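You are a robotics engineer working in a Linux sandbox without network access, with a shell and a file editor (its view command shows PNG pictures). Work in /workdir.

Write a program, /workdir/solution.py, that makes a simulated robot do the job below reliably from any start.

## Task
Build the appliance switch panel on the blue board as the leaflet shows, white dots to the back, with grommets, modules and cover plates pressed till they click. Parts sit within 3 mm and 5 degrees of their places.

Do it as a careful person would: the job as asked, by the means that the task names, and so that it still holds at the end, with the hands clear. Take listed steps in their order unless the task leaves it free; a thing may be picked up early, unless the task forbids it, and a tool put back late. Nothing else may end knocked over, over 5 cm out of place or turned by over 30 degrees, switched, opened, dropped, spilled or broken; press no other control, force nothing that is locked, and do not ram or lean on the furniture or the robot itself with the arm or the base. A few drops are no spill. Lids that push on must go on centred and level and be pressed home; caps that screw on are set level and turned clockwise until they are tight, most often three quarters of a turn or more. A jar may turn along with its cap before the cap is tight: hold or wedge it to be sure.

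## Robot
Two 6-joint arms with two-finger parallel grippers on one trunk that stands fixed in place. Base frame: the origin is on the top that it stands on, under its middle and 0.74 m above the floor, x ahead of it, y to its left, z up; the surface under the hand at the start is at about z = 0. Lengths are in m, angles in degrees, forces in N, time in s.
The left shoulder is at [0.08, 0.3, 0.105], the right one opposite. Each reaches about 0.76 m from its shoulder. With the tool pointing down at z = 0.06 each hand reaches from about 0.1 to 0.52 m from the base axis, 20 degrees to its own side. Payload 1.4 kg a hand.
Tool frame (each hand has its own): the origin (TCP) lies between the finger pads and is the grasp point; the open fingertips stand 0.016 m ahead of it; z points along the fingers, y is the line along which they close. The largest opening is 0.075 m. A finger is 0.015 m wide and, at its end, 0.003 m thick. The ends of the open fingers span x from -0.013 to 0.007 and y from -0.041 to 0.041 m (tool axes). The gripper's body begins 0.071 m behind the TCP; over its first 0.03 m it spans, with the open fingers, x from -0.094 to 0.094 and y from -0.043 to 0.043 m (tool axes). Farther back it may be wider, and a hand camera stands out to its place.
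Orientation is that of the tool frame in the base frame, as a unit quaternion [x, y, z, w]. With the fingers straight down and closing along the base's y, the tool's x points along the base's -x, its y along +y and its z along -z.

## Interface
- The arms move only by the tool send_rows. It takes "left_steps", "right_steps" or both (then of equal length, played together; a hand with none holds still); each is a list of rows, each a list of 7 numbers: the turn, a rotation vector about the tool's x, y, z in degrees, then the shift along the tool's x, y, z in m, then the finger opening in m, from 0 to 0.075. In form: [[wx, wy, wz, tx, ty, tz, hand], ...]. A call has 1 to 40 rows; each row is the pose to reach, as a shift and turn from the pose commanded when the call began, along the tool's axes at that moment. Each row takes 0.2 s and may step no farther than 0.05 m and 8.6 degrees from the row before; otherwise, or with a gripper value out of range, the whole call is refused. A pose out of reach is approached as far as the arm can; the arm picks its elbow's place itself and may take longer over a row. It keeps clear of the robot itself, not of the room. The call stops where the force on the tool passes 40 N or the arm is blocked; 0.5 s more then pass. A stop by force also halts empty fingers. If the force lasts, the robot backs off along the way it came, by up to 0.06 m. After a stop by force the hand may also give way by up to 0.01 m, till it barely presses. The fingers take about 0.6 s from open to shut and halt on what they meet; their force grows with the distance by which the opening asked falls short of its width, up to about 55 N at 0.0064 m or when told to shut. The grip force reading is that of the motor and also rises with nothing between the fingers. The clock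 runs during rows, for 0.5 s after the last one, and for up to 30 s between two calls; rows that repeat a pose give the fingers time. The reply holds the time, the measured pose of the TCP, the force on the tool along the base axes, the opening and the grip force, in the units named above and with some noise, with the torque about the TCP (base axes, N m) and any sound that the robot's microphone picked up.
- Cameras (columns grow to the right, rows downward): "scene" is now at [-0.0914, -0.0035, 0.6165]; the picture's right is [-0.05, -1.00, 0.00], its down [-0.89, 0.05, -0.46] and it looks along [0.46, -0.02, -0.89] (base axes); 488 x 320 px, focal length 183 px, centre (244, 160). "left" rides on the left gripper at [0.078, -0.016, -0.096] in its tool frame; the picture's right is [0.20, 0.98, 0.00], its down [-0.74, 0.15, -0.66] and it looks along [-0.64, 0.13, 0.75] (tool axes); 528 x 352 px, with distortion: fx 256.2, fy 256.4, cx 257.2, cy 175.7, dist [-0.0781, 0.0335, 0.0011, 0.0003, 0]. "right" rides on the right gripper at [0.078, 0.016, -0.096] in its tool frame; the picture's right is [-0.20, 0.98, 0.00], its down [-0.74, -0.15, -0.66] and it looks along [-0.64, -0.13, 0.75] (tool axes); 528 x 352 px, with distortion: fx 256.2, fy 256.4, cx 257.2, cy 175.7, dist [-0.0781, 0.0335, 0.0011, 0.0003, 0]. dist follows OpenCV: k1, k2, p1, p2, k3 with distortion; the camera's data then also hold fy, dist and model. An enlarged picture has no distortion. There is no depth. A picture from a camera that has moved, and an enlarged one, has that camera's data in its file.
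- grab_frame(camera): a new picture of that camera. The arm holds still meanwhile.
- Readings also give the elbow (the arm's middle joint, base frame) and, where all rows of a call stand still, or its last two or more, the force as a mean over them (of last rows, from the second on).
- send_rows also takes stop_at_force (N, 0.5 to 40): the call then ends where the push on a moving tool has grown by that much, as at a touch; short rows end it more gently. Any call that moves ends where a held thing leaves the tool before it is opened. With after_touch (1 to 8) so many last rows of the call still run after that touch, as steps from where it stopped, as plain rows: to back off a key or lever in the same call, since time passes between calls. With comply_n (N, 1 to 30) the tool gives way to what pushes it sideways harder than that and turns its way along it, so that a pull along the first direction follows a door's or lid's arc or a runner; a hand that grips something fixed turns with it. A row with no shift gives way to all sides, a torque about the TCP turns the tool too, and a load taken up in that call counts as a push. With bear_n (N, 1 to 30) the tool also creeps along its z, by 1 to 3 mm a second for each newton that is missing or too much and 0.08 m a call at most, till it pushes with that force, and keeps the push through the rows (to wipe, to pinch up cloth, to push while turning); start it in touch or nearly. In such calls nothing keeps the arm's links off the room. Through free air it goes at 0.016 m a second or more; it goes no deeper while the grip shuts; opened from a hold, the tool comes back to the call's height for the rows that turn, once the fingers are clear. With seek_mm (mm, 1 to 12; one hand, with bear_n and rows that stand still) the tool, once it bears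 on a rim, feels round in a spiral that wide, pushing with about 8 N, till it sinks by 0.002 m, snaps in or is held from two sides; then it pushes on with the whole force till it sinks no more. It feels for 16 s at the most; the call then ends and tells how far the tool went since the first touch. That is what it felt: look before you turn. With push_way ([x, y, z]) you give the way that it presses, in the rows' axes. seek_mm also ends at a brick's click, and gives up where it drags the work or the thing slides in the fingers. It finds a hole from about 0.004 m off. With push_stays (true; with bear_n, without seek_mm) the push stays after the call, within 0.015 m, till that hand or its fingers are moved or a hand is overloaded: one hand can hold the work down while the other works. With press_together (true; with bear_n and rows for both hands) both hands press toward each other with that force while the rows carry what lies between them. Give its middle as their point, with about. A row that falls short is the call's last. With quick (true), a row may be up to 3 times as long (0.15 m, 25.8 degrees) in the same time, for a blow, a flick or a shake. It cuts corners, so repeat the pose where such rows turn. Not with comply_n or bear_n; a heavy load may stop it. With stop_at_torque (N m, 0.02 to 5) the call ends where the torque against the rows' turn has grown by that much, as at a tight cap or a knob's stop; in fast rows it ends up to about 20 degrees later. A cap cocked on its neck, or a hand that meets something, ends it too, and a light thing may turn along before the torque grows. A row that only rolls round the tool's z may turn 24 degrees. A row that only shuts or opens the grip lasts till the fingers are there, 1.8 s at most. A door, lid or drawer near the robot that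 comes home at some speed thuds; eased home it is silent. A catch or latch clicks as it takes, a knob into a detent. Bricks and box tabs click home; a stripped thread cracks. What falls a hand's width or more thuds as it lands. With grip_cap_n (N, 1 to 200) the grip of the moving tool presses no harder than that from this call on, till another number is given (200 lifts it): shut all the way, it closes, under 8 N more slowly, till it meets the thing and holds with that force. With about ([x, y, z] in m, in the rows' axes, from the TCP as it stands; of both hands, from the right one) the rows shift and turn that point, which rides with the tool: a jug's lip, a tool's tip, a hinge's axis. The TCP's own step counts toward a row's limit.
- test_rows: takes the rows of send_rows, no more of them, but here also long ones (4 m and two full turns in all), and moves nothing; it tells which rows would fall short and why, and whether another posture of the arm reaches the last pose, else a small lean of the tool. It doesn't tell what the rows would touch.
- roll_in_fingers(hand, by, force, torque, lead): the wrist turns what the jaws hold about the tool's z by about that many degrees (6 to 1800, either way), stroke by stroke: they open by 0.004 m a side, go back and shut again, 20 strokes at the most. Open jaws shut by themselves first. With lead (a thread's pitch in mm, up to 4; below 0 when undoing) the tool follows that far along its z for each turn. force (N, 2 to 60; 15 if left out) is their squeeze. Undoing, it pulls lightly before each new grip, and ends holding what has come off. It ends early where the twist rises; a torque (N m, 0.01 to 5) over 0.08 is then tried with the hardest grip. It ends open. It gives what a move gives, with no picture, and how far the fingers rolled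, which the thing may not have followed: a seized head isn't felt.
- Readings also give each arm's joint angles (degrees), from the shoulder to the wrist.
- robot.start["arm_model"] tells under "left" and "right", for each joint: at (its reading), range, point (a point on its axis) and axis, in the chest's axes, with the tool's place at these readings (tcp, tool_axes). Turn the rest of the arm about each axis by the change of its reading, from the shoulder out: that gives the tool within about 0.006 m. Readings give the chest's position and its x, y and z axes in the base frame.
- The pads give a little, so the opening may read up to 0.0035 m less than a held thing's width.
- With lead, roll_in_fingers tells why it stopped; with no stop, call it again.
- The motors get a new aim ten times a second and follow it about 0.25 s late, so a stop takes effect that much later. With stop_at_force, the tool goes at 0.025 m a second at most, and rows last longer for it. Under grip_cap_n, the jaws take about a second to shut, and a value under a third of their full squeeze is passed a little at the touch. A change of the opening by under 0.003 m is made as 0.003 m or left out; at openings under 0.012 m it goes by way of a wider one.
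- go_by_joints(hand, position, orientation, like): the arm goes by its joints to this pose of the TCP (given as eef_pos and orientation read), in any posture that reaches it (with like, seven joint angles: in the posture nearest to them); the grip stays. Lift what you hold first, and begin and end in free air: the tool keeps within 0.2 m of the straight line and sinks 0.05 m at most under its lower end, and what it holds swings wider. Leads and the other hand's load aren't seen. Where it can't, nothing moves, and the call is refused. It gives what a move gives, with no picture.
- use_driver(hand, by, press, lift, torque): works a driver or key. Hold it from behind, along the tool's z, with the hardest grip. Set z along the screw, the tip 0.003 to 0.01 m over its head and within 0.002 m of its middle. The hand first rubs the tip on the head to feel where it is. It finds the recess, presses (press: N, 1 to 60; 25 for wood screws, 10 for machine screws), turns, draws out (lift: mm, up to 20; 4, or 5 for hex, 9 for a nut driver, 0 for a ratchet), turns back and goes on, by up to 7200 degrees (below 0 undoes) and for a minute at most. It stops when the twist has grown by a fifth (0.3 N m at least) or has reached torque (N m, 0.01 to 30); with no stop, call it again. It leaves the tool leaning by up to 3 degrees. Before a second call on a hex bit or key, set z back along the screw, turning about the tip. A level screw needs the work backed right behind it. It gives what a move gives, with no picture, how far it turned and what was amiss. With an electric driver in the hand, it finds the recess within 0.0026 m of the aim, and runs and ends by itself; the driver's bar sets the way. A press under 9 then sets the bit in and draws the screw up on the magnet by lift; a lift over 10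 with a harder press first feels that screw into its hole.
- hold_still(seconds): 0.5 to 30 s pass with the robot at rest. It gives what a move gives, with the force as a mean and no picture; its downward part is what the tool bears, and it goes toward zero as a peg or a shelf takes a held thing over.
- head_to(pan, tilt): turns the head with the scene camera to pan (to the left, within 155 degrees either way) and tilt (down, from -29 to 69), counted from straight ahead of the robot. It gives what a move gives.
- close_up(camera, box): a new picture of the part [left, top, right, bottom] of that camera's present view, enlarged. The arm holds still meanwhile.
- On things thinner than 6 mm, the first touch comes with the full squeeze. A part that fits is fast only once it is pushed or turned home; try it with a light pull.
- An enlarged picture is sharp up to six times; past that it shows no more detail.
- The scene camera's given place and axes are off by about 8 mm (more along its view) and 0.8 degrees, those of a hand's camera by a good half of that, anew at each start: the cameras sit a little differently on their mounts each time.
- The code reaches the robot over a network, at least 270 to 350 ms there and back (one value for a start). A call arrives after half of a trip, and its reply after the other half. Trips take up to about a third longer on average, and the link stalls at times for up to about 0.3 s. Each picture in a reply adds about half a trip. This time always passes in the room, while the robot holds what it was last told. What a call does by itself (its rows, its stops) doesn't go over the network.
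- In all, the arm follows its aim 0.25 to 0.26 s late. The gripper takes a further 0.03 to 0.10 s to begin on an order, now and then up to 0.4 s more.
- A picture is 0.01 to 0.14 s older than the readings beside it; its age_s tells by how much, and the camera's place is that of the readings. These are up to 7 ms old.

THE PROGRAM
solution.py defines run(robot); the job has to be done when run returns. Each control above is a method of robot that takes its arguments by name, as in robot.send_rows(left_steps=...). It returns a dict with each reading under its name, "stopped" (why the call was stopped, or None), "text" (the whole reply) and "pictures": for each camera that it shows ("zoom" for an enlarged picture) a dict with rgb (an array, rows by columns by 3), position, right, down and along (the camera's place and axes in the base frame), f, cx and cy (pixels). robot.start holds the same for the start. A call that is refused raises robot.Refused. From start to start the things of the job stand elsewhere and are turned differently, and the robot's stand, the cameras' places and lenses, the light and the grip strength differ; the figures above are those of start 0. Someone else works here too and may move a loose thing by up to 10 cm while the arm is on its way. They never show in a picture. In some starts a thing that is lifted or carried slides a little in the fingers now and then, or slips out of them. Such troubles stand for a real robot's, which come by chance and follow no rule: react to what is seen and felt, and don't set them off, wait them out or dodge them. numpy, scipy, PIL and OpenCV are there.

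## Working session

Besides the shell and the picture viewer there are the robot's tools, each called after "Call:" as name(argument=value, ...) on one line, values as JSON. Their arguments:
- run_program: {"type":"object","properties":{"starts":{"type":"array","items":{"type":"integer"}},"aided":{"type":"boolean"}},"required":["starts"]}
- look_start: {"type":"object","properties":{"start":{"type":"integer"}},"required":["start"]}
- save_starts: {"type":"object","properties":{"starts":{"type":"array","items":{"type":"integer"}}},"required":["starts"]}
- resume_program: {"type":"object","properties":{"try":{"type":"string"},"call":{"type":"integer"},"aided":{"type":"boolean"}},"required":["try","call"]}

Start 0 reads:
clock: 0.0
left_eef_pos: [0.3979, 0.2965, 0.1098]
left_orientation: [0.0, 1.0, -0.003, -0.01]
left_contact_force: [0.2, 0.2, 0.0]
left_wrist_torque: [0.01, 0.04, -0.01]
left_opening: 0.0749
left_grip_force: 0.0
left_joint angles: [0.4, 25.7, 0.0, 76.6, 78.8, 89.7, 0.4]
left_elbow: [0.1951, 0.299, 0.343]
right_eef_pos: [0.3976, -0.2966, 0.1178]
right_orientation: [0.0, 1.0, 0.002, -0.018]
right_contact_force: [0.0, -0.6, 0.0]
right_wrist_torque: [-0.02, 0.05, 0.01]
right_opening: 0.0749
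right_grip_force: 0.0
right_joint angles: [0.4, 26.7, 0.0, 73.6, 81.8, 89.7, 0.4]
right_elbow: [0.198, -0.299, 0.341]
chest position: [-0.0002, -0.0, 0.1051]
chest axes: [[1.0, 0.0, 0.0], [0.0, 1.0, 0.0], [0.0, 0.0, 1.0]]
head pan, tilt: [-2.9, 62.4]
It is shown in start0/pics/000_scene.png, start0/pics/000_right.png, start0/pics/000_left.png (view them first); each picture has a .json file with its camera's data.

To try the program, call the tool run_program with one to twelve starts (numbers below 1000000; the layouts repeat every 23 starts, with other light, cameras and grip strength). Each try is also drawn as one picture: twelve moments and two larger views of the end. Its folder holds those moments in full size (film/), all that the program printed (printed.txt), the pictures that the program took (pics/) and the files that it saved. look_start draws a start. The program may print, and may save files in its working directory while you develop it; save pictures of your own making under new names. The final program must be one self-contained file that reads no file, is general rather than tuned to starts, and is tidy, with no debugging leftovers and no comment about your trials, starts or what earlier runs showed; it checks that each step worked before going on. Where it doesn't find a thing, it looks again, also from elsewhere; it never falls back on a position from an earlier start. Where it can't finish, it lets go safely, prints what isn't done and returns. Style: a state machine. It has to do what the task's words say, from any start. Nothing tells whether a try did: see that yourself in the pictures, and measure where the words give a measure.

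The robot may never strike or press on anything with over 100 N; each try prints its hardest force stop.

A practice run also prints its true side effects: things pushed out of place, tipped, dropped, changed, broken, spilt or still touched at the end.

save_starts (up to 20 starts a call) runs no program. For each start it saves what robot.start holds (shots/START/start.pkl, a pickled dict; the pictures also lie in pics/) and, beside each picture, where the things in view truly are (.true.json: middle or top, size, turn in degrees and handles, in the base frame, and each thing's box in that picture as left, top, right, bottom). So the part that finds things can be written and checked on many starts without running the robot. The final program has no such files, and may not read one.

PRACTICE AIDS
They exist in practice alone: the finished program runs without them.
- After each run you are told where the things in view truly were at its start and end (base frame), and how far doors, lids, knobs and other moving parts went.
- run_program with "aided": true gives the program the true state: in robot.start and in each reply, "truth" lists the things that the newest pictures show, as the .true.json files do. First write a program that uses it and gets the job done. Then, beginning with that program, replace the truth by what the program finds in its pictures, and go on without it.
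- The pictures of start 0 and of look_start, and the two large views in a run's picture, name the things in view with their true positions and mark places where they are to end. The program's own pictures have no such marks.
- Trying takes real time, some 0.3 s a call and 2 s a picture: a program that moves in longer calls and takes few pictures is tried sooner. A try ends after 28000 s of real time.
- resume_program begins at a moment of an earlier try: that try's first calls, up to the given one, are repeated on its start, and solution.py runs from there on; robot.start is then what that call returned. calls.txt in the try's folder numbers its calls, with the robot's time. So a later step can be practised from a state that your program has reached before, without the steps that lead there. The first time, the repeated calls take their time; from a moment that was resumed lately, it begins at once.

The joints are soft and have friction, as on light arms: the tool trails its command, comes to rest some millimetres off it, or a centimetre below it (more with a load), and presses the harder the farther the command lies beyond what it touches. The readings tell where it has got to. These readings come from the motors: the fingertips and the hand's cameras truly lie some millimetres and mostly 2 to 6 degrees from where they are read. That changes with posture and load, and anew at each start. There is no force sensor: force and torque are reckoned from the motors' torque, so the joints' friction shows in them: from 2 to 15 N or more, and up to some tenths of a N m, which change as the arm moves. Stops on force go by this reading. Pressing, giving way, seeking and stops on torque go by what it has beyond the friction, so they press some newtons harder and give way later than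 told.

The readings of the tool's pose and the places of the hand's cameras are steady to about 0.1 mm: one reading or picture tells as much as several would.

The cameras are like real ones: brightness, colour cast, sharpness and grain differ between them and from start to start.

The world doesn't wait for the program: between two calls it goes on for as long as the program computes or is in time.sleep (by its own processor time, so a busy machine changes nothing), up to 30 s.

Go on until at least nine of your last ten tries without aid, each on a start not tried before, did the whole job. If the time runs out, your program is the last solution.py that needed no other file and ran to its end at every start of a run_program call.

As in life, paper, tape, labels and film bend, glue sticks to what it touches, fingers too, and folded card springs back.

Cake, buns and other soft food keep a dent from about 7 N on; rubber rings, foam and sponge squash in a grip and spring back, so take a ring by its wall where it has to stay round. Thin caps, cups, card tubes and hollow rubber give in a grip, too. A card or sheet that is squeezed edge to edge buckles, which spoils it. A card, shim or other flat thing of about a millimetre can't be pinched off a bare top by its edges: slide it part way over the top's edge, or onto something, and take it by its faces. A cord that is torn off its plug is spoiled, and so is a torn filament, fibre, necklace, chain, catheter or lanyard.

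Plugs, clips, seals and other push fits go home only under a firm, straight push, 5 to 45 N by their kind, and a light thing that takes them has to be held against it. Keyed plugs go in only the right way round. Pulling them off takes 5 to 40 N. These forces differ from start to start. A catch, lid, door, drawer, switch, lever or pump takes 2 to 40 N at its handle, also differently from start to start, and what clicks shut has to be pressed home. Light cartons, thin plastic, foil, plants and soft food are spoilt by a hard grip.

```bash
cd /workdir; ls -laR . | head -50; cat start0/pics/*.json; nproc; free -g; python3 -V
```

```text
.:
total 16
drwxr-xr-x  4 agent agent 4096 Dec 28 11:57 .
drwxr-xr-x 22 root  root  4096 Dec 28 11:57 ..
drwxr-xr-x  2 agent agent 4096 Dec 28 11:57 pics
drwxr-xr-x  3 agent agent 4096 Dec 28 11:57 start0

./pics:
total 8
drwxr-xr-x 2 agent agent 4096 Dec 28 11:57 .
drwxr-xr-x 4 agent agent 4096 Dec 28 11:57 ..

./start0:
total 12
drwxr-xr-x 3 agent agent 4096 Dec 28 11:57 .
drwxr-xr-x 4 agent agent 4096 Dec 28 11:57 ..
drwxr-xr-x 2 agent agent 4096 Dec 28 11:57 pics

./start0/pics:
total 708
drwxr-xr-x 2 agent agent   4096 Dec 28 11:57 .
drwxr-xr-x 3 agent agent   4096 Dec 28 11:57 ..
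-rw-r--r-- 1 agent agent    275 Jan  1  1970 000_left.json
-rw-r--r-- 1 agent agent 202541 Jan  1  1970 000_left.png
-rw-r--r-- 1 agent agent    277 Jan  1  1970 000_right.json
-rw-r--r-- 1 agent agent 237603 Jan  1  1970 000_right.png
-rw-r--r-- 1 agent agent    200 Jan  1  1970 000_scene.json
-rw-r--r-- 1 agent agent 256470 Jan  1  1970 000_scene.png
{"position": [0.3213, 0.281, 0.2078], "right": [-0.2037, 0.979, -0.0004], "down": [0.7517, 0.1566, 0.6406], "along": [0.6273, 0.1303, -0.7678], "f": 256.2, "cx": 257.2, "cy": 175.7, "fy": 256.4, "dist": [-0.0781, 0.0335, 0.0011, 0.0003, 0], "model": "radial", "age_s": 0.053}{"position": [0.3234, -0.2805, 0.217], "right": [0.2019, 0.9794, -0.0032], "down": [0.7622, -0.1551, 0.6284], "along": [0.615, -0.1293, -0.7779], "f": 256.2, "cx": 257.2, "cy": 175.7, "fy": 256.4, "dist": [-0.0781, 0.0335, 0.0011, 0.0003, 0], "model": "radial", "age_s": 0.048}{"position": [-0.0914, -0.0035, 0.6165], "right": [-0.0513, -0.9987, 0.0], "down": [-0.8852, 0.0455, -0.463], "along": [0.4624, -0.0238, -0.8863], "f": 182.7, "cx": 244.0, "cy": 160.0, "age_s": 0.041}2
               total        used        free      shared  buff/cache   available
Mem:               3           0           3           0           0           3
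Swap:              0           0           0
Python 3.13.15
```

View /workdir/start0/pics/000_scene.png

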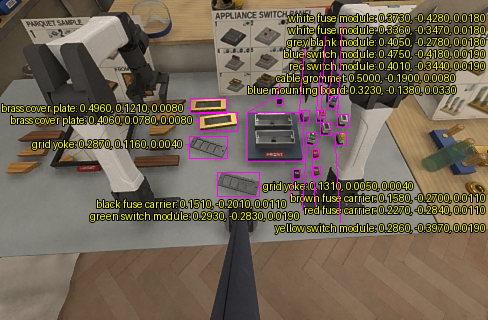

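View /workdir/start0/pics/000_right.png

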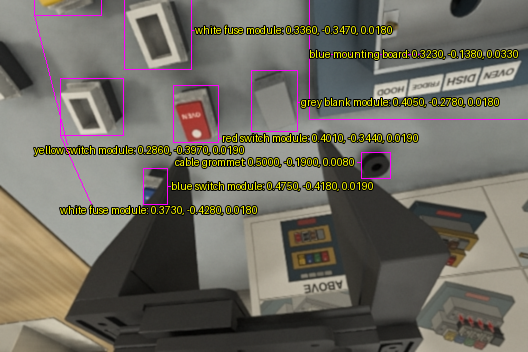

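View /workdir/start0/pics/000_left.png

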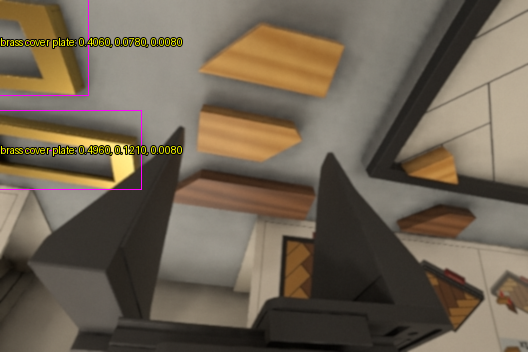

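Call:
save_starts(starts=[0,1,2,3,4,5,6,7,8,9,10,11,12,13,14,15,16,17,18,19])

```text
shots/0: start.pkl, pics/000_scene.true.json, pics/000_right.true.json, pics/000_left.true.json
shots/1: start.pkl, pics/000_scene.true.json, pics/000_right.true.json, pics/000_left.true.json
shots/2: start.pkl, pics/000_scene.true.json, pics/000_right.true.json, pics/000_left.true.json
shots/3: start.pkl, pics/000_scene.true.json, pics/000_right.true.json, pics/000_left.true.json
shots/4: start.pkl, pics/000_scene.true.json, pics/000_right.true.json, pics/000_left.true.json
shots/5: start.pkl, pics/000_scene.true.json, pics/000_right.true.json, pics/000_left.true.json
shots/6: start.pkl, pics/000_scene.true.json, pics/000_right.true.json, pics/000_left.true.json
shots/7: start.pkl, pics/000_scene.true.json, pics/000_right.true.json, pics/000_left.true.json
shots/8: start.pkl, pics/000_scene.true.json, pics/000_right.true.json, pics/000_left.true.json
shots/9: start.pkl, pics/000_scene.true.json, pics/000_right.true.json, pics/000_left.true.json
shots/10: start.pkl, pics/000_scene.true.json, pics/000_right.true.json, pics/000_left.true.json
shots/11: start.pkl, pics/000_scene.true.json, pics/000_right.true.json, pics/000_left.true.json
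shots/12: start.pkl, pics/000_scene.true.json, pics/000_right.true.json, pics/000_left.true.json
shots/13: start.pkl, pics/000_scene.true.json, pics/000_right.true.json, pics/000_left.true.json
shots/14: start.pkl, pics/000_scene.true.json, pics/000_right.true.json, pics/000_left.true.json
shots/15: start.pkl, pics/000_scene.true.json, pics/000_right.true.json, pics/000_left.true.json
shots/16: start.pkl, pics/000_scene.true.json, pics/000_right.true.json, pics/000_left.true.json
shots/17: start.pkl, pics/000_scene.true.json, pics/000_right.true.json, pics/000_left.true.json
shots/18: start.pkl, pics/000_scene.true.json, pics/000_right.true.json, pics/000_left.true.json
shots/19: start.pkl, pics/000_scene.true.json, pics/000_right.true.json, pics/000_left.true.json
```

Call:
look_start(start=1)

```text
clock: 0.0
left_eef_pos: [0.3963, 0.2966, 0.1098]
left_orientation: [0.0, 1.0, -0.002, -0.013]
left_contact_force: [0.0, -1.1, 0.2]
left_wrist_torque: [0.03, 0.0, 0.01]
left_opening: 0.075
left_grip_force: 0.1
left_joint angles: [0.4, 25.7, 0.0, 76.7, 79.1, 89.7, 0.4]
left_elbow: [0.1949, 0.299, 0.343]
right_eef_pos: [0.397, -0.2969, 0.1186]
right_orientation: [0.001, 1.0, 0.002, -0.019]
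right_contact_force: [0.4, 0.2, -0.2]
right_wrist_torque: [0.01, 0.06, 0.01]
right_opening: 0.075
right_grip_force: 0.0
right_joint angles: [0.3, 26.6, 0.0, 73.5, 82.1, 89.7, 0.4]
right_elbow: [0.1981, -0.2989, 0.3411]
chest position: [0.0, 0.0001, 0.1051]
chest axes: [[1.0, 0.0, 0.0], [0.0, 1.0, 0.0], [0.0, 0.0, 1.0]]
head pan, tilt: [-22.5, 62.7]
pictures: runs/002_start1/pics/000_scene.png, runs/002_start1/pics/000_right.png, runs/002_start1/pics/000_left.png
```

```bash
cd /workdir; ls -R shots/0 runs; cat shots/0/pics/000_scene.true.json; echo; python3 -c "
import pickle
d=pickle.load(open('shots/0/start.pkl','rb'))
for k,v in d.items():
    if k=='pictures':
        for c,p in v.items():
            print(c,{a:(b if a!='rgb' else b.shape) for a,b in p.items()})
    else: print(k,':',v)
"
```

```text
runs:
002_start1

runs/002_start1:
pics

runs/002_start1/pics:
000_left.json
000_left.png
000_right.json
000_right.png
000_scene.json
000_scene.png

shots/0:
pics
start.pkl

shots/0/pics:
000_left.json
000_left.png
000_left.true.json
000_right.json
000_right.png
000_right.true.json
000_scene.json
000_scene.png
000_scene.true.json
{"time_s": 0.0, "things": [{"name": "blue mounting board", "centre": [0.323, -0.138, 0.033], "size": [0.2, 0.22, 0.066], "yaw": -93.0, "tilt": 0, "foot_top_z": [0.0, 0.066], "box": [247, 112, 303, 161]}, {"name": "grid yoke", "centre": [0.131, 0.005, 0.004], "size": [0.14, 0.05, 0.008], "yaw": -109.0, "tilt": 0, "foot_top_z": [0.0, 0.008], "box": [217, 172, 259, 196]}, {"name": "grid yoke", "centre": [0.287, 0.116, 0.004], "size": [0.14, 0.05, 0.008], "yaw": -114.0, "tilt": 0, "foot_top_z": [0.0, 0.008], "box": [189, 136, 227, 158]}, {"name": "brown fuse carrier", "centre": [0.158, -0.27, 0.011], "size": [0.019, 0.029, 0.022], "yaw": -90.0, "tilt":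 0, "foot_top_z": [0.0, 0.022], "box": [312, 166, 320, 176]}, {"name": "black fuse carrier", "centre": [0.151, -0.201, 0.011], "size": [0.019, 0.029, 0.022], "yaw": -94.0, "tilt": 0, "foot_top_z": [0.0, 0.022], "box": [293, 169, 300, 179]}, {"name": "red fuse carrier", "centre": [0.227, -0.284, 0.011], "size": [0.019, 0.029, 0.022], "yaw": -89.0, "tilt": 0, "foot_top_z": [0.0, 0.022], "box": [312, 149, 319, 158]}, {"name": "brass cover plate", "centre": [0.406, 0.078, 0.008], "size": [0.152, 0.059, 0.016], "yaw": -84.0, "tilt": 0, "foot_top_z": [0.0, 0.016], "box": [199, 112, 237, 131]}, {"name": "cable grommet", "centre": [0.5, -0.19, 0.008], "size": [0.027, 0.027, 0.015], "yaw": -88.0, "tilt": 0, "foot_top_z": [0.0, 0.015], "box": [276, 98, 283, 104]}, {"name": "brass cover plate", "centre": [0.496, 0.121, 0.008], "size": [0.152, 0.059, 0.016], "yaw": -90.0, "tilt": 0, "foot_top_z": [0.0, 0.016], "box": [190, 98, 226, 113]}, {"name": "red switch module", "centre": [0.401, -0.344, 0.019], "size": [0.027, 0.042, 0.037], "yaw": -95.0, "tilt": 0, "foot_top_z": [0.0, 0.037], "box": [316, 110, 325, 122]}, {"name": "green switch module", "centre": [0.293, -0.283, 0.019], "size": [0.027, 0.042, 0.037], "yaw": -110.0, "tilt": 0, "foot_top_z": [0.0, 0.037], "box": [306, 132, 316, 145]}, {"name": "blue switch module", "centre": [0.475, -0.418, 0.019], "size": [0.027, 0.042, 0.037], "yaw": -118.0, "tilt": 0, "foot_top_z": [0.0, 0.037], "box": [328, 96, 338, 108]}, {"name": "yellow switch module", "centre": [0.286, -0.397, 0.019], "size": [0.027, 0.042, 0.037], "yaw": -88.0, "tilt": 0, "foot_top_z": [0.0, 0.037], "box": [335, 132, 346, 145]}, {"name": "grey blank module", "centre": [0.405, -0.278, 0.018], "size": [0.027, 0.042, 0.035], "yaw": -84.0, "tilt": 0, "foot_top_z": [0.0, 0.035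], "box": [299, 110, 309, 122]}, {"name": "white fuse module", "centre": [0.336, -0.347, 0.018], "size": [0.027, 0.042, 0.035], "yaw": -92.0, "tilt": 0, "foot_top_z": [0.0, 0.035], "box": [320, 122, 331, 135]}, {"name": "white fuse module", "centre": [0.373, -0.428, 0.018], "size": [0.027, 0.042, 0.035], "yaw": -101.0, "tilt": 0, "foot_top_z": [0.0, 0.035], "box": [337, 114, 348, 127]}]}
stopped : None
text : clock: 0.0
left_eef_pos: [0.3979, 0.2965, 0.1098]
left_orientation: [0.0, 1.0, -0.003, -0.01]
left_contact_force: [0.2, 0.2, 0.0]
left_wrist_torque: [0.01, 0.04, -0.01]
left_opening: 0.0749
left_grip_force: 0.0
left_joint angles: [0.4, 25.7, 0.0, 76.6, 78.8, 89.7, 0.4]
left_elbow: [0.1951, 0.299, 0.343]
right_eef_pos: [0.3976, -0.2966, 0.1178]
right_orientation: [0.0, 1.0, 0.002, -0.018]
right_contact_force: [0.0, -0.6, 0.0]
right_wrist_torque: [-0.02, 0.05, 0.01]
right_opening: 0.0749
right_grip_force: 0.0
right_joint angles: [0.4, 26.7, 0.0, 73.6, 81.8, 89.7, 0.4]
right_elbow: [0.198, -0.299, 0.341]
chest position: [-0.0002, -0.0, 0.1051]
chest axes: [[1.0, 0.0, 0.0], [0.0, 1.0, 0.0], [0.0, 0.0, 1.0]]
head pan, tilt: [-2.9, 62.4]
clock : 0.0
left_eef_pos : [0.3979, 0.2965, 0.1098]
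left_orientation : [0.0, 1.0, -0.003, -0.01]
left_contact_force : [0.2, 0.2, 0.0]
left_wrist_torque : [0.01, 0.04, -0.01]
left_opening : 0.0749
left_grip_force : 0.0
left_joint angles : [0.4, 25.7, 0.0, 76.6, 78.8, 89.7, 0.4]
left_elbow : [0.1951, 0.299, 0.343]
right_eef_pos : [0.3976, -0.2966, 0.1178]
right_orientation : [0.0, 1.0, 0.002, -0.018]
right_contact_force : [0.0, -0.6, 0.0]
right_wrist_torque : [-0.02, 0.05, 0.01]
right_opening : 0.0749
right_grip_force : 0.0
right_joint angles : [0.4, 26.7, 0.0, 73.6, 81.8, 89.7, 0.4]
right_elbow : [0.198, -0.299, 0.341]
chest position : [-0.0002, -0.0, 0.1051]
chest axes : [[1.0, 0.0, 0.0], [0.0, 1.0, 0.0], [0.0, 0.0, 1.0]]
head pan, tilt : [-2.9, 62.4]
scene {'position': array([-0.0914, -0.0035,  0.6165]), 'right': array([-0.0513, -0.9987,  0.    ]), 'down': array([-0.8852,  0.0455, -0.463 ]), 'along': array([ 0.4624, -0.0238, -0.8863]), 'f': 182.7, 'cx': 244.0, 'cy': 160.0, 'age_s': 0.041, 'rgb': (320, 488, 3)}
right {'position': array([ 0.3234, -0.2805,  0.217 ]), 'right': array([ 0.2019,  0.9794, -0.0032]), 'down': array([ 0.7622, -0.1551,  0.6284]), 'along': array([ 0.615 , -0.1293, -0.7779]), 'f': 256.2, 'cx': 257.2, 'cy': 175.7, 'fy': 256.4, 'dist': array([-0.0781,  0.0335,  0.0011,  0.0003,  0.    ]), 'model': 'radial', 'age_s': 0.048, 'rgb': (352, 528, 3)}
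left {'position': array([0.3213, 0.281 , 0.2078]), 'right': array([-2.037e-01,  9.790e-01, -4.000e-04]), 'down': array([0.7517, 0.1566, 0.6406]), 'along': array([ 0.6273,  0.1303, -0.7678]), 'f': 256.2, 'cx': 257.2, 'cy': 175.7, 'fy': 256.4, 'dist': array([-0.0781,  0.0335,  0.0011,  0.0003,  0.    ]), 'model': 'radial', 'age_s': 0.053, 'rgb': (352, 528, 3)}
arm_model : {'left': {'at': [0.4, 25.75, 0.0, 76.59, 78.84, 89.72, 0.4], 'range': [[-148.0, 173.0], [-88.0, 118.0], [0.0, 0.0], [2.0, 175.0], [-88.0, 88.0], [2.0, 178.0], [-118.0, 118.0]], 'point': [[0.06, 0.3, -0.0409], [0.08, 0.2998, 0.0], [0.08, 0.2998, 0.0], [0.1947, 0.299, 0.2378], [0.4468, 0.2973, 0.2441], [0.4848, 0.297, 0.1693], [0.4446, 0.2971, 0.1348]], 'axis': [[0.0, 0.0, -1.0], [0.007, 1.0, 0.0], [0.0, 0.0, 0.0], [0.007, 1.0, 0.0], [0.007, 1.0, 0.0], [0.9998, -0.007, -0.0206], [0.0206, 0.0047, 0.9998]], 'slides': [False, False, False, False, False, False, False], 'tcp': [0.3979, 0.2965, 0.0047], 'tool_axes': [[-0.9998, 0.0, 0.0206], [-0.0001, 1.0, -0.0047], [-0.0206, -0.0047, -0.9998]]}, 'right': {'at': [0.39, 26.66, 0.0, 73.61, 81.81, 89.73, 0.37], 'range': [[-148.0, 173.0], [-88.0, 118.0], [0.0, 0.0], [2.0, 175.0], [-88.0, 88.0], [2.0, 178.0], [-118.0, 118.0]], 'point': [[0.06, -0.3, -0.0409], [0.08, -0.2998, 0.0], [0.08, -0.2998, 0.0], [0.1984, -0.299, 0.236], [0.4502, -0.2973, 0.2514], [0.487, -0.2971, 0.176], [0.4463, -0.2972, 0.1421]], 'axis': [[0.0, 0.0, 1.0], [-0.0068, 1.0, 0.0], [0.0, 0.0, 0.0], [-0.0068, 1.0, 0.0], [-0.0068, 1.0, 0.0], [-0.9993, -0.0068, 0.0362], [-0.0362, 0.0045, -0.9993]], 'slides': [False, False, False, False, False, False, False], 'tcp': [0.3975, -0.2966, 0.0128], 'tool_axes': [[-0.9993, -0.0003, 0.0362], [-0.0001, 1.0, 0.0045], [-0.0362, 0.0045, -0.9993]]}}
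```

View /workdir/runs/002_start1/pics/000_scene.png

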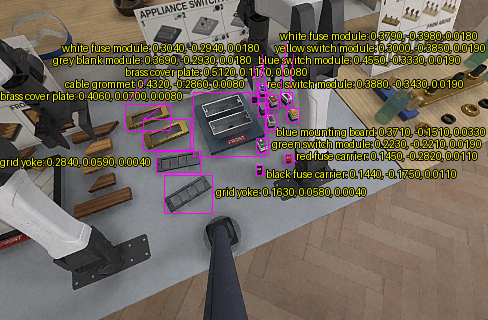

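```bash
cd /workdir; cat > solution.py <<'EOF'
import numpy as np, pickle
from PIL import Image
def run(robot):
    r=robot.head_to(pan=-10,tilt=42)
    print(r['text'])
    print(r['pictures'].keys())
    r=robot.grab_frame(camera='scene')
    print(r['text'])
    for box in ([170,60,330,170],[190,60,270,115],[250,60,330,115],[190,100,270,155],[250,100,330,155],[200,150,330,240],[130,140,260,270],[290,150,400,260]):
        r=robot.close_up(camera='scene',box=box)
        p=r['pictures']['zoom']
        print({a:(b if a!='rgb' else b.shape) for a,b in p.items()})
    print(r['text'])
EOF
```

```text
(no output)
```

Call:
run_program(starts=[0])

```text
start 0: the program ran to its end; ended at 6 s after 10 calls; force stops 0; side effects: none; picture: runs/003_start0/film.png
truly, at the start (base frame, m): blue mounting board middle [0.323, -0.138, 0.033], turned -93.0 degrees; grid yoke middle [0.131, 0.005, 0.004], turned -109.0 degrees; grid yoke middle [0.287, 0.116, 0.004], turned -114.0 degrees; brown fuse carrier middle [0.158, -0.27, 0.011], turned -90.0 degrees; black fuse carrier middle [0.151, -0.201, 0.011], turned -94.0 degrees; red fuse carrier middle [0.227, -0.284, 0.011], turned -89.0 degrees; brass cover plate middle [0.406, 0.078, 0.008], turned -84.0 degrees; cable grommet middle [0.5, -0.19, 0.008], turned -88.0 degrees; brass cover plate middle [0.496, 0.121, 0.008], turned -90.0 degrees; red switch module middle [0.401, -0.344, 0.019], turned -95.0 degrees; green switch module middle [0.293, -0.283, 0.019], turned -110.0 degrees; blue switch module middle [0.475, -0.418, 0.019], turned -118.0 degrees; yellow switch module middle [0.286, -0.397, 0.019], turned -88.0 degrees; grey blank module middle [0.405, -0.278, 0.018], turned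 -84.0 degrees; white fuse module middle [0.336, -0.347, 0.018], turned -92.0 degrees; white fuse module middle [0.373, -0.428, 0.018], turned -101.0 degrees
truly, at the end (base frame, m): blue mounting board middle [0.323, -0.138, 0.033], turned -93.0 degrees; grid yoke middle [0.131, 0.005, 0.004], turned -109.0 degrees; grid yoke middle [0.287, 0.116, 0.004], turned -114.0 degrees; brown fuse carrier middle [0.158, -0.27, 0.011], turned -90.0 degrees; black fuse carrier middle [0.151, -0.201, 0.011], turned -94.0 degrees; red fuse carrier middle [0.227, -0.284, 0.011], turned -89.0 degrees; brass cover plate middle [0.406, 0.078, 0.008], turned -84.0 degrees; cable grommet middle [0.5, -0.19, 0.008], turned -88.0 degrees; brass cover plate middle [0.496, 0.121, 0.008], turned -90.0 degrees; red switch module middle [0.401, -0.344, 0.019], turned -95.0 degrees; green switch module middle [0.293, -0.283, 0.019], turned -110.0 degrees; blue switch module middle [0.475, -0.418, 0.019], turned -118.0 degrees; yellow switch module middle [0.286, -0.397, 0.019], turned -88.0 degrees; grey blank module middle [0.405, -0.278, 0.018], turned -84.0 degrees; white fuse module middle [0.336, -0.347, 0.018], turned -92.0 degrees; white fuse module middle [0.373, -0.428, 0.018], turned -101.0 degrees
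, -0.018]
right_contact_force: [1.0, 0.2, 0.0]
right_wrist_torque: [-0.01, -0.02, -0.01]
right_opening: 0.0749
right_grip_force: 0.1
right_joint angles: [0.4, 26.7, 0.0, 73.6, 81.8, 89.7, 0.4]
right_elbow: [0.198, -0.299, 0.341]
chest position: [-0.0002, -0.0, 0.1051]
chest axes: [[1.0, 0.0, 0.0], [0.0, 1.0, 0.0], [0.0, 0.0, 1.0]]
head pan, tilt: [-9.9, 42.0]
dict_keys([])
taken
{'position': array([-0.07  , -0.0157,  0.6454]), 'right': array([-0.1723, -0.985 ,  0.    ]), 'down': array([-0.6593,  0.1153, -0.743 ]), 'along': array([ 0.7319, -0.128 , -0.6693]), 'f': 531.5, 'cx': 226.5, 'cy': 290.9, 'age_s': 0.033, 'rgb': (320, 488, 3)}
{'position': array([-0.07  , -0.0157,  0.6454]), 'right': array([-0.1723, -0.985 ,  0.    ]), 'down': array([-0.6593,  0.1153, -0.743 ]), 'along': array([ 0.7319, -0.128 , -0.6693]), 'f': 1063.0, 'cx': 325.5, 'cy': 581.8, 'age_s': 0.04, 'rgb': (320, 488, 3)}
{'position': array([-0.07  , -0.0157,  0.6454]), 'right': array([-0.1723, -0.985 ,  0.    ]), 'down': array([-0.6593,  0.1153, -0.743 ]), 'along': array([ 0.7319, -0.128 , -0.6693]), 'f': 1063.0, 'cx': -23.6, 'cy': 581.8, 'age_s': 0.044, 'rgb': (320, 488, 3)}
{'position': array([-0.07  , -0.0157,  0.6454]), 'right': array([-0.1723, -0.985 ,  0.    ]), 'down': array([-0.6593,  0.1153, -0.743 ]), 'along': array([ 0.7319, -0.128 , -0.6693]), 'f': 1063.0, 'cx': 325.5, 'cy': 349.1, 'age_s': 0.045, 'rgb': (320, 488, 3)}
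{'position': array([-0.07  , -0.0157,  0.6454]), 'right': array([-0.1723, -0.985 ,  0.    ]), 'down': array([-0.6593,  0.1153, -0.743 ]), 'along': array([ 0.7319, -0.128 , -0.6693]), 'f': 1063.0, 'cx': -23.6, 'cy': 349.1, 'age_s': 0.042, 'rgb': (320, 488, 3)}
{'position': array([-0.07  , -0.0157,  0.6454]), 'right': array([-0.1723, -0.985 ,  0.    ]), 'down': array([-0.6593,  0.1153, -0.743 ]), 'along': array([ 0.7319, -0.128 , -0.6693]), 'f': 649.6, 'cx': 169.3, 'cy': 35.6, 'age_s': 0.022, 'rgb': (320, 488, 3)}
{'position': array([-0.07  , -0.0157,  0.6454]), 'right': array([-0.1723, -0.985 ,  0.    ]), 'down': array([-0.6593,  0.1153, -0.743 ]), 'along': array([ 0.7319, -0.128 , -0.6693]), 'f': 449.7, 'cx': 364.6, 'cy': 49.2, 'age_s': 0.043, 'rgb': (320, 488, 3)}
{'position': array([-0.07  , -0.0157,  0.6454]), 'right': array([-0.1723, -0.985 ,  0.    ]), 'down': array([-0.6593,  0.1153, -0.743 ]), 'along': array([ 0.7319, -0.128 , -0.6693]), 'f': 531.5, 'cx': -49.8, 'cy': 29.1, 'age_s': 0.033, 'rgb': (320, 488, 3)}
2.91 times; it has an f, cx and cy of its own
```

```bash
cd /workdir; ls runs/003_start0 runs/003_start0/*; cat runs/003_start0/calls.txt; cat > mont.py <<'EOF'
import sys
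from PIL import Image
def mont(files,out,cols=2,scale=1.0):
    ims=[Image.open(f).convert('RGB') for f in files]
    w=int(max(i.width for i in ims)*scale);h=int(max(i.height for i in ims)*scale)
    rows=(len(ims)+cols-1)//cols
    M=Image.new('RGB',(w*cols,h*rows))
    for k,i in enumerate(ims):
        M.paste(i.resize((int(i.width*scale),int(i.height*scale)),Image.LANCZOS),((k%cols)*w,(k//cols)*h))
    M.save(out)
if __name__=='__main__':
    mont(sys.argv[4:],sys.argv[1],int(sys.argv[2]),float(sys.argv[3]))
EOF
python3 mont.py pics/m.png 3 1.2 runs/003_start0/pics/*.png
```

```text
runs/003_start0/calls.txt
runs/003_start0/film.png
runs/003_start0/printed.txt
runs/003_start0/solution.py

runs/003_start0:
calls.txt
film
film.png
pics
printed.txt
solution.py

runs/003_start0/film:
00_0s.png
01_0s.png
02_0s.png
03_2s.png
04_2s.png
05_2s.png
06_2s.png
07_2s.png
08_2s.png
09_6s.png
10_6s.png
11_6s.png

runs/003_start0/pics:
000_left.json
000_left.png
000_right.json
000_right.png
000_scene.json
000_scene.png
002_scene.json
002_scene.png
003_zoom.json
003_zoom.png
004_zoom.json
004_zoom.png
005_zoom.json
005_zoom.png
006_zoom.json
006_zoom.png
007_zoom.json
007_zoom.png
008_zoom.json
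008_zoom.png
009_zoom.json
009_zoom.png
010_zoom.json
010_zoom.png
1 1.4 s head_to
2 1.8 s grab_frame
3 2.3 s close_up
4 2.8 s close_up
5 3.3 s close_up
6 3.8 s close_up
7 4.3 s close_up
8 4.8 s close_up
9 5.3 s close_up
10 5.8 s close_up
```

View /workdir/pics/m.png

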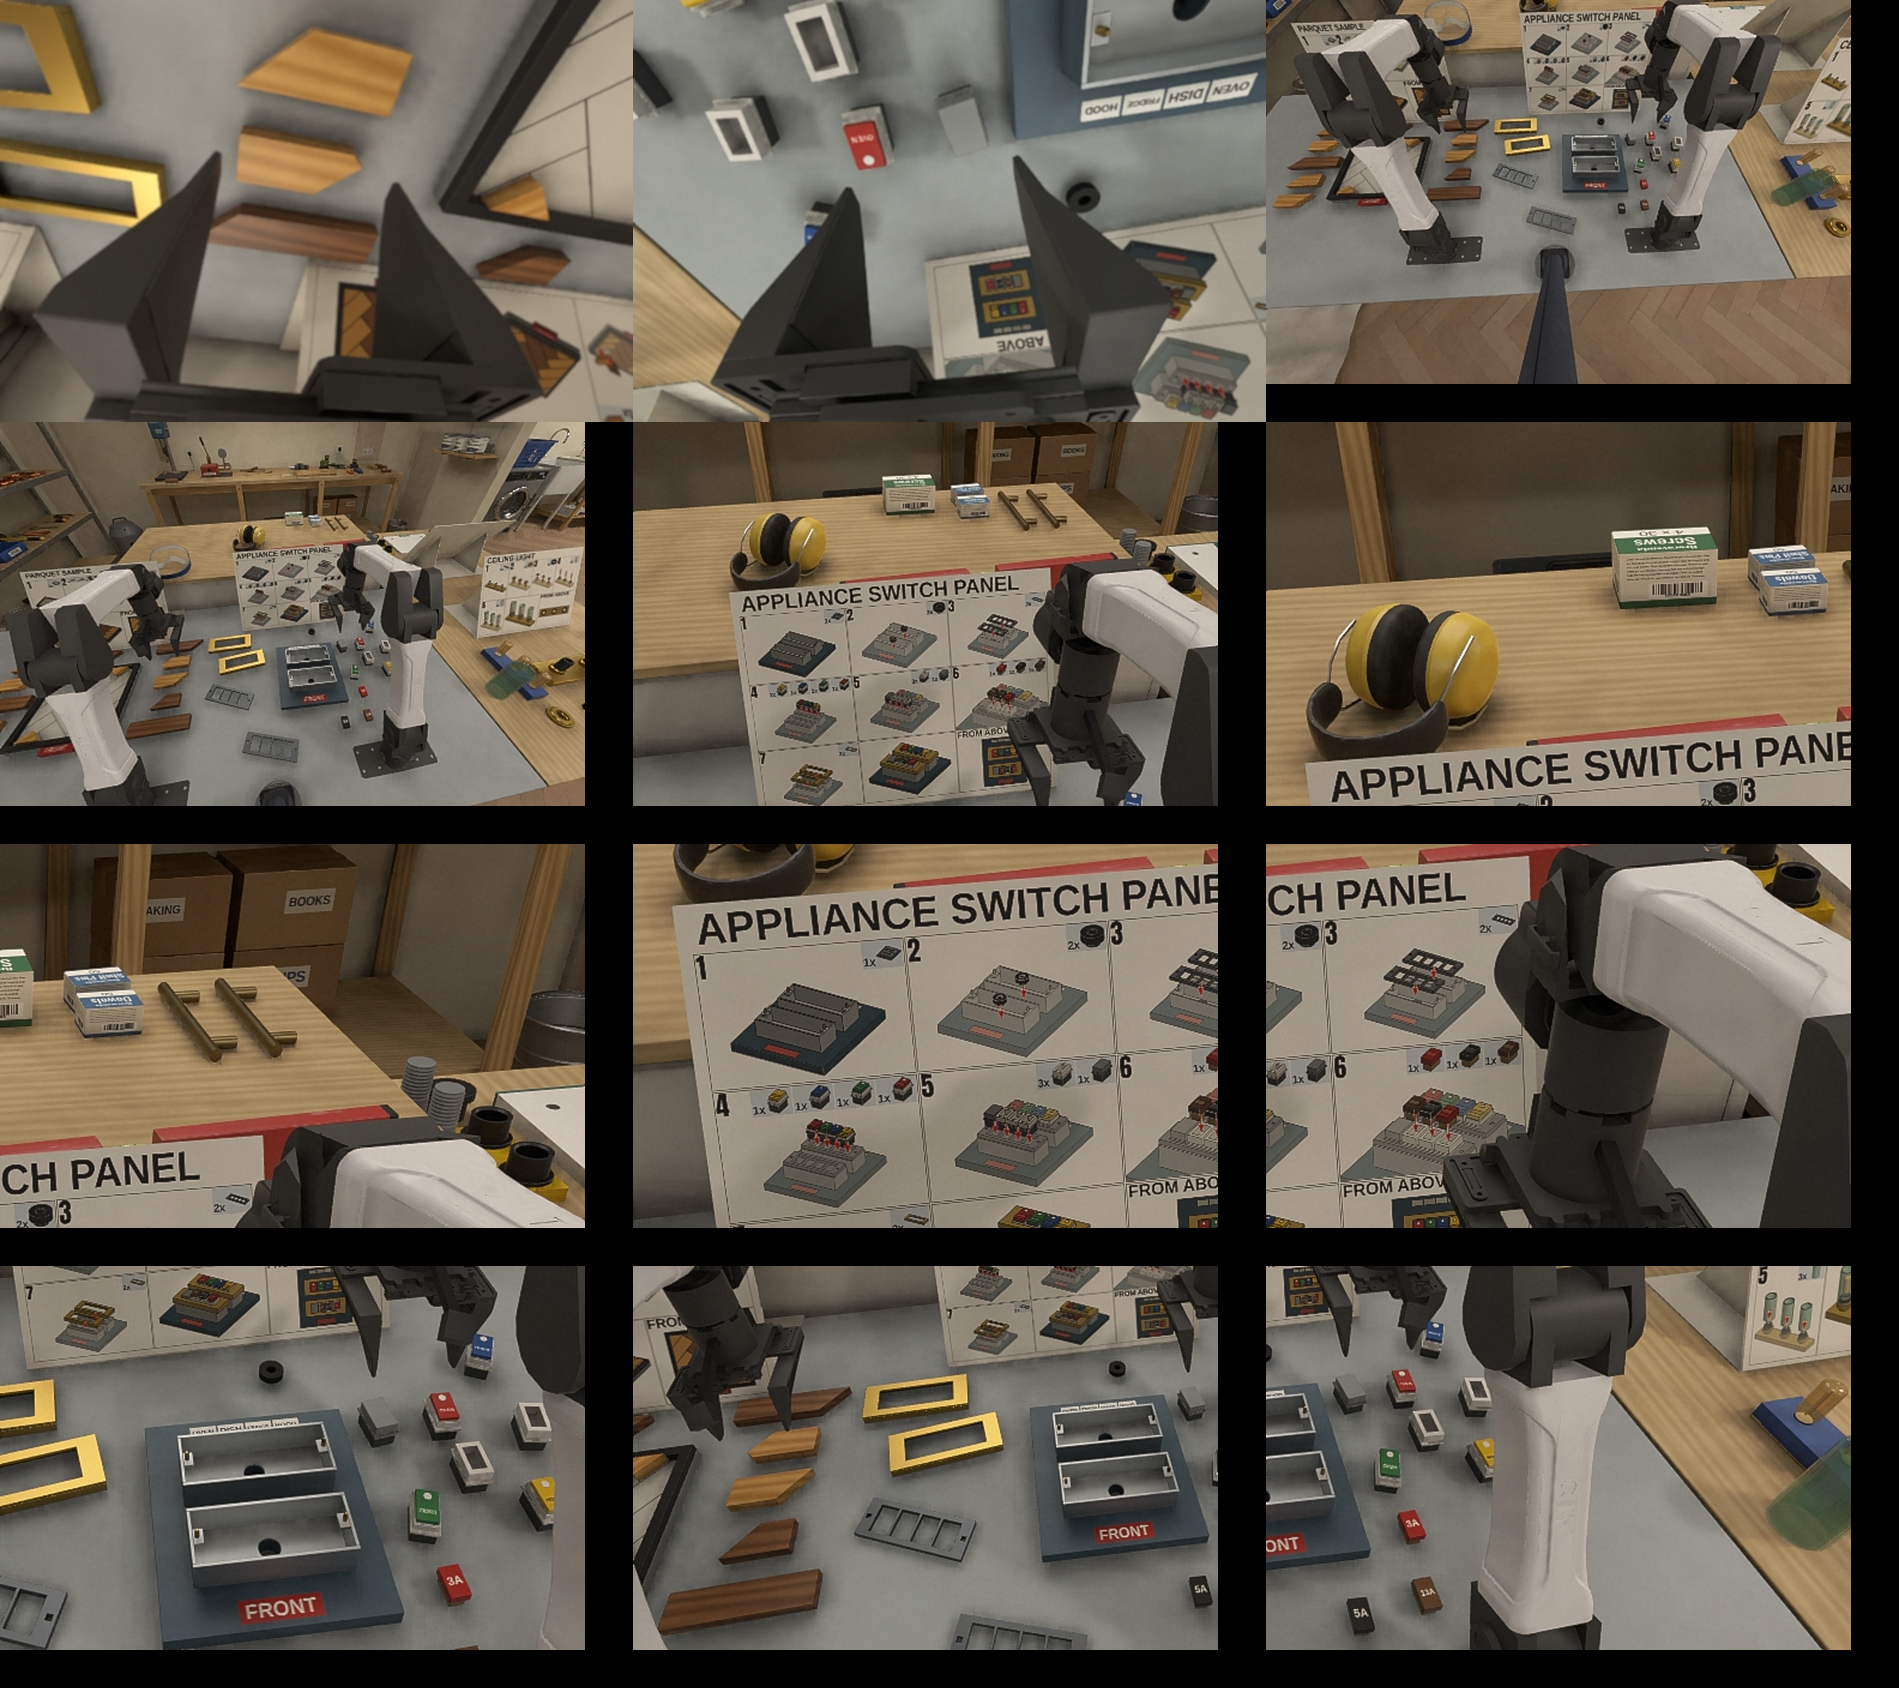

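View /workdir/runs/003_start0/film.png

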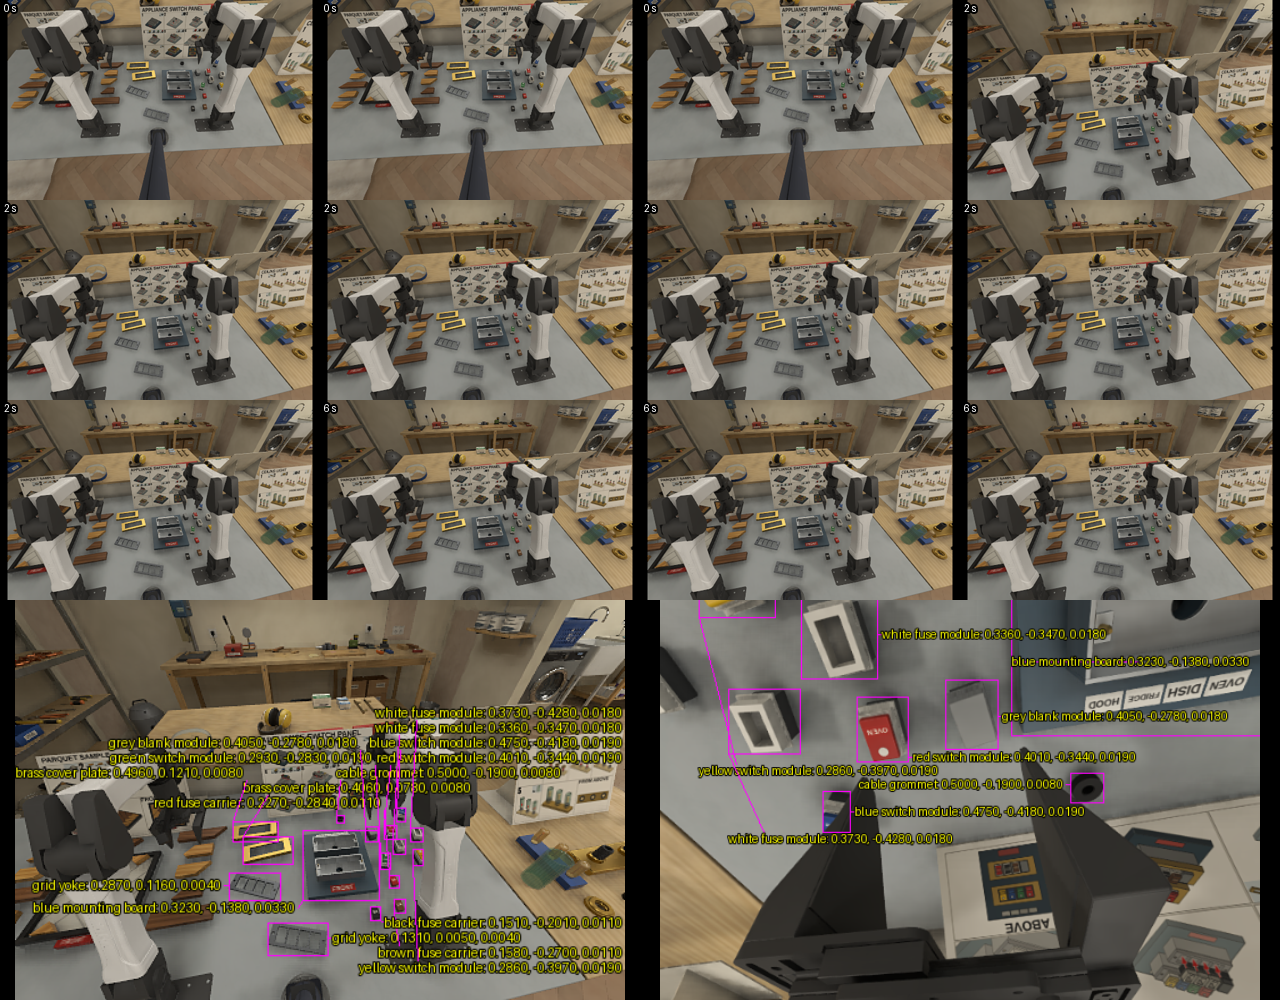

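```bash
cd /workdir; python3 - <<'EOF'
import json,pickle,collections
A=collections.defaultdict(list)
for s in range(20):
    th={}
    for c in ('scene','left','right'):
        for t in json.load(open(f'shots/{s}/pics/000_{c}.true.json'))['things']:
            th[(t['name'],tuple(t['centre']))]=t
    d=pickle.load(open(f'shots/{s}/start.pkl','rb'))
    print(s,len(th),d['head pan, tilt'] if 'head pan, tilt' in d else d['text'].split('\n')[-1],d['pictures']['scene']['position'],d['pictures']['scene']['f'],d['pictures']['right']['f'],d['pictures']['right']['dist'],d['right_eef_pos'])
    for t in th.values(): A[t['name']].append((s,*t['centre'][:2],t['yaw']))
import numpy as np
for k,v in A.items():
    v=np.array(v)
    print(k,len(v),v[:,1:].min(0),v[:,1:].max(0))
import matplotlib
EOF
python3 mont.py pics/m.png 4 1.0 shots/{0,1,2,3,4,5,6,7,8,9,10,11,12,13,14,15,16,17,18,19}/pics/000_scene.png; python3 -c "import cv2,scipy,numpy;print(cv2.__version__,scipy.__version__,numpy.__version__)"; pip list 2>/dev/null; which gcc g++
```

```text
0 16 [-2.9, 62.4] [-0.0914 -0.0035  0.6165] 182.7 256.2 [-0.0781  0.0335  0.0011  0.0003  0.    ] [0.3976, -0.2966, 0.1178]
1 16 [-22.5, 62.7] [-0.0969 -0.0261  0.6162] 204.5 256.2 [-0.0781  0.0335  0.0011  0.0003  0.    ] [0.397, -0.2969, 0.1186]
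2 16 [-5.6, 58.4] [-0.0865 -0.0072  0.6215] 184.2 256.2 [-0.0781  0.0335  0.0011  0.0003  0.    ] [0.3979, -0.2967, 0.118]
3 16 [-8.4, 55.7] [-0.0836 -0.0113  0.6251] 230.6 256.2 [-0.0781  0.0335  0.0011  0.0003  0.    ] [0.3979, -0.2963, 0.118]
4 16 [-19.2, 63.4] [-0.0964 -0.0222  0.6153] 190.6 256.2 [-0.0781  0.0335  0.0011  0.0003  0.    ] [0.1887, -0.6291, 0.1171]
5 16 [-19.5, 57.2] [-0.0888 -0.0251  0.6231] 194.2 256.2 [-0.0781  0.0335  0.0011  0.0003  0.    ] [0.3979, -0.2966, 0.1172]
6 16 [-13.9, 55.2] [-0.0844 -0.0187  0.6258] 209.8 256.2 [-0.0781  0.0335  0.0011  0.0003  0.    ] [0.3972, -0.2967, 0.1183]
7 16 [-13.7, 55.7] [-0.0849 -0.0183  0.6251] 217.8 256.2 [-0.0781  0.0335  0.0011  0.0003  0.    ] [0.3974, -0.2964, 0.1181]
8 16 [-15.3, 59.1] [-0.0896 -0.0192  0.6207] 209.7 256.2 [-0.0781  0.0335  0.0011  0.0003  0.    ] [0.3976, -0.2967, 0.1184]
9 16 [-20.4, 55.5] [-0.0874 -0.0271  0.6253] 253.8 256.2 [-0.0781  0.0335  0.0011  0.0003  0.    ] [0.3979, -0.2968, 0.1173]
10 16 [-19.4, 51.4] [-0.0825 -0.0273  0.6311] 200.8 256.2 [-0.0781  0.0335  0.0011  0.0003  0.    ] [0.3978, -0.2965, 0.1179]
11 16 [-20.1, 57.3] [-0.0892 -0.0258  0.623 ] 202.5 256.2 [-0.0781  0.0335  0.0011  0.0003  0.    ] [0.3974, -0.2968, 0.118]
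12 16 [-30.8, 58.4] [-0.0964 -0.0379  0.6216] 188.4 256.2 [-0.0781  0.0335  0.0011  0.0003  0.    ] [0.3976, -0.2968, 0.1177]
13 16 [-28.2, 61.7] [-0.0987 -0.0329  0.6174] 189.4 256.2 [-0.0781  0.0335  0.0011  0.0003  0.    ] [0.3974, -0.2969, 0.1178]
14 16 [-9.2, 51.9] [-0.0793 -0.013   0.6304] 195.7 256.2 [-0.0781  0.0335  0.0011  0.0003  0.    ] [0.398, -0.2965, 0.1176]
15 16 [-28.0, 56.7] [-0.0928 -0.0357  0.6237] 183.9 256.2 [-0.0781  0.0335  0.0011  0.0003  0.    ] [0.3972, -0.2963, 0.1184]
16 16 [-9.7, 56.2] [-0.0845 -0.0129  0.6244] 219.1 256.2 [-0.0781  0.0335  0.0011  0.0003  0.    ] [0.3975, -0.2966, 0.118]
17 16 [-17.2, 55.8] [-0.0864 -0.0228  0.6249] 237.0 256.2 [-0.0781  0.0335  0.0011  0.0003  0.    ] [0.3989, -0.2969, 0.1185]
18 16 [-13.6, 62.8] [-0.0938 -0.0159  0.616 ] 192.6 256.2 [-0.0781  0.0335  0.0011  0.0003  0.    ] [0.3957, -0.2968, 0.1195]
19 16 [-18.0, 55.2] [-0.0859 -0.0241  0.6257] 250.0 256.2 [-0.0781  0.0335  0.0011  0.0003  0.    ] [0.1879, -0.6292, 0.1171]
blue mounting board 20 [  0.284  -0.219 -99.   ] [  0.371  -0.088 -85.   ]
grid yoke 40 [ 1.04e-01 -9.70e-02 -1.26e+02] [  0.31    0.162 -53.   ]
brown fuse carrier 7 [   0.141   -0.555 -128.   ] [  0.345  -0.239 -53.   ]
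black fuse carrier 20 [ 1.07e-01 -3.58e-01 -1.11e+02] [  0.251  -0.158 -54.   ]
red fuse carrier 15 [ 1.19e-01 -3.43e-01 -1.26e+02] [  0.258  -0.201 -53.   ]
brass cover plate 40 [ 3.88e-01 -1.80e-02 -1.09e+02] [  0.563   0.16  -81.   ]
cable grommet 32 [   0.125   -0.572 -122.   ] [  0.509  -0.15  -59.   ]
red switch module 20 [   0.375   -0.438 -110.   ] [  0.477  -0.296 -56.   ]
green switch module 20 [   0.194   -0.356 -113.   ] [  0.445  -0.196 -78.   ]
blue switch module 18 [   0.291   -0.504 -127.   ] [  0.501  -0.333 -61.   ]
yellow switch module 20 [   0.179   -0.505 -119.   ] [  0.377  -0.299 -69.   ]
grey blank module 20 [   0.369   -0.325 -127.   ] [  0.498  -0.208 -61.   ]
white fuse module 47 [   0.289   -0.497 -120.   ] [  0.496  -0.289 -61.   ]
oak parquet block 1 [  0.37   0.3  -90.  ] [  0.37   0.3  -90.  ]
4.12.0 1.16.1 2.3.5Traceback (most recent call last):
  File "<stdin>", line 15, in <module>
ModuleNotFoundError: No module named 'matplotlib'
which: no gcc in (/usr/local/sbin:/usr/local/bin:/usr/sbin:/usr/bin:/sbin:/bin)
which: no g++ in (/usr/local/sbin:/usr/local/bin:/usr/sbin:/usr/bin:/sbin:/bin)
```

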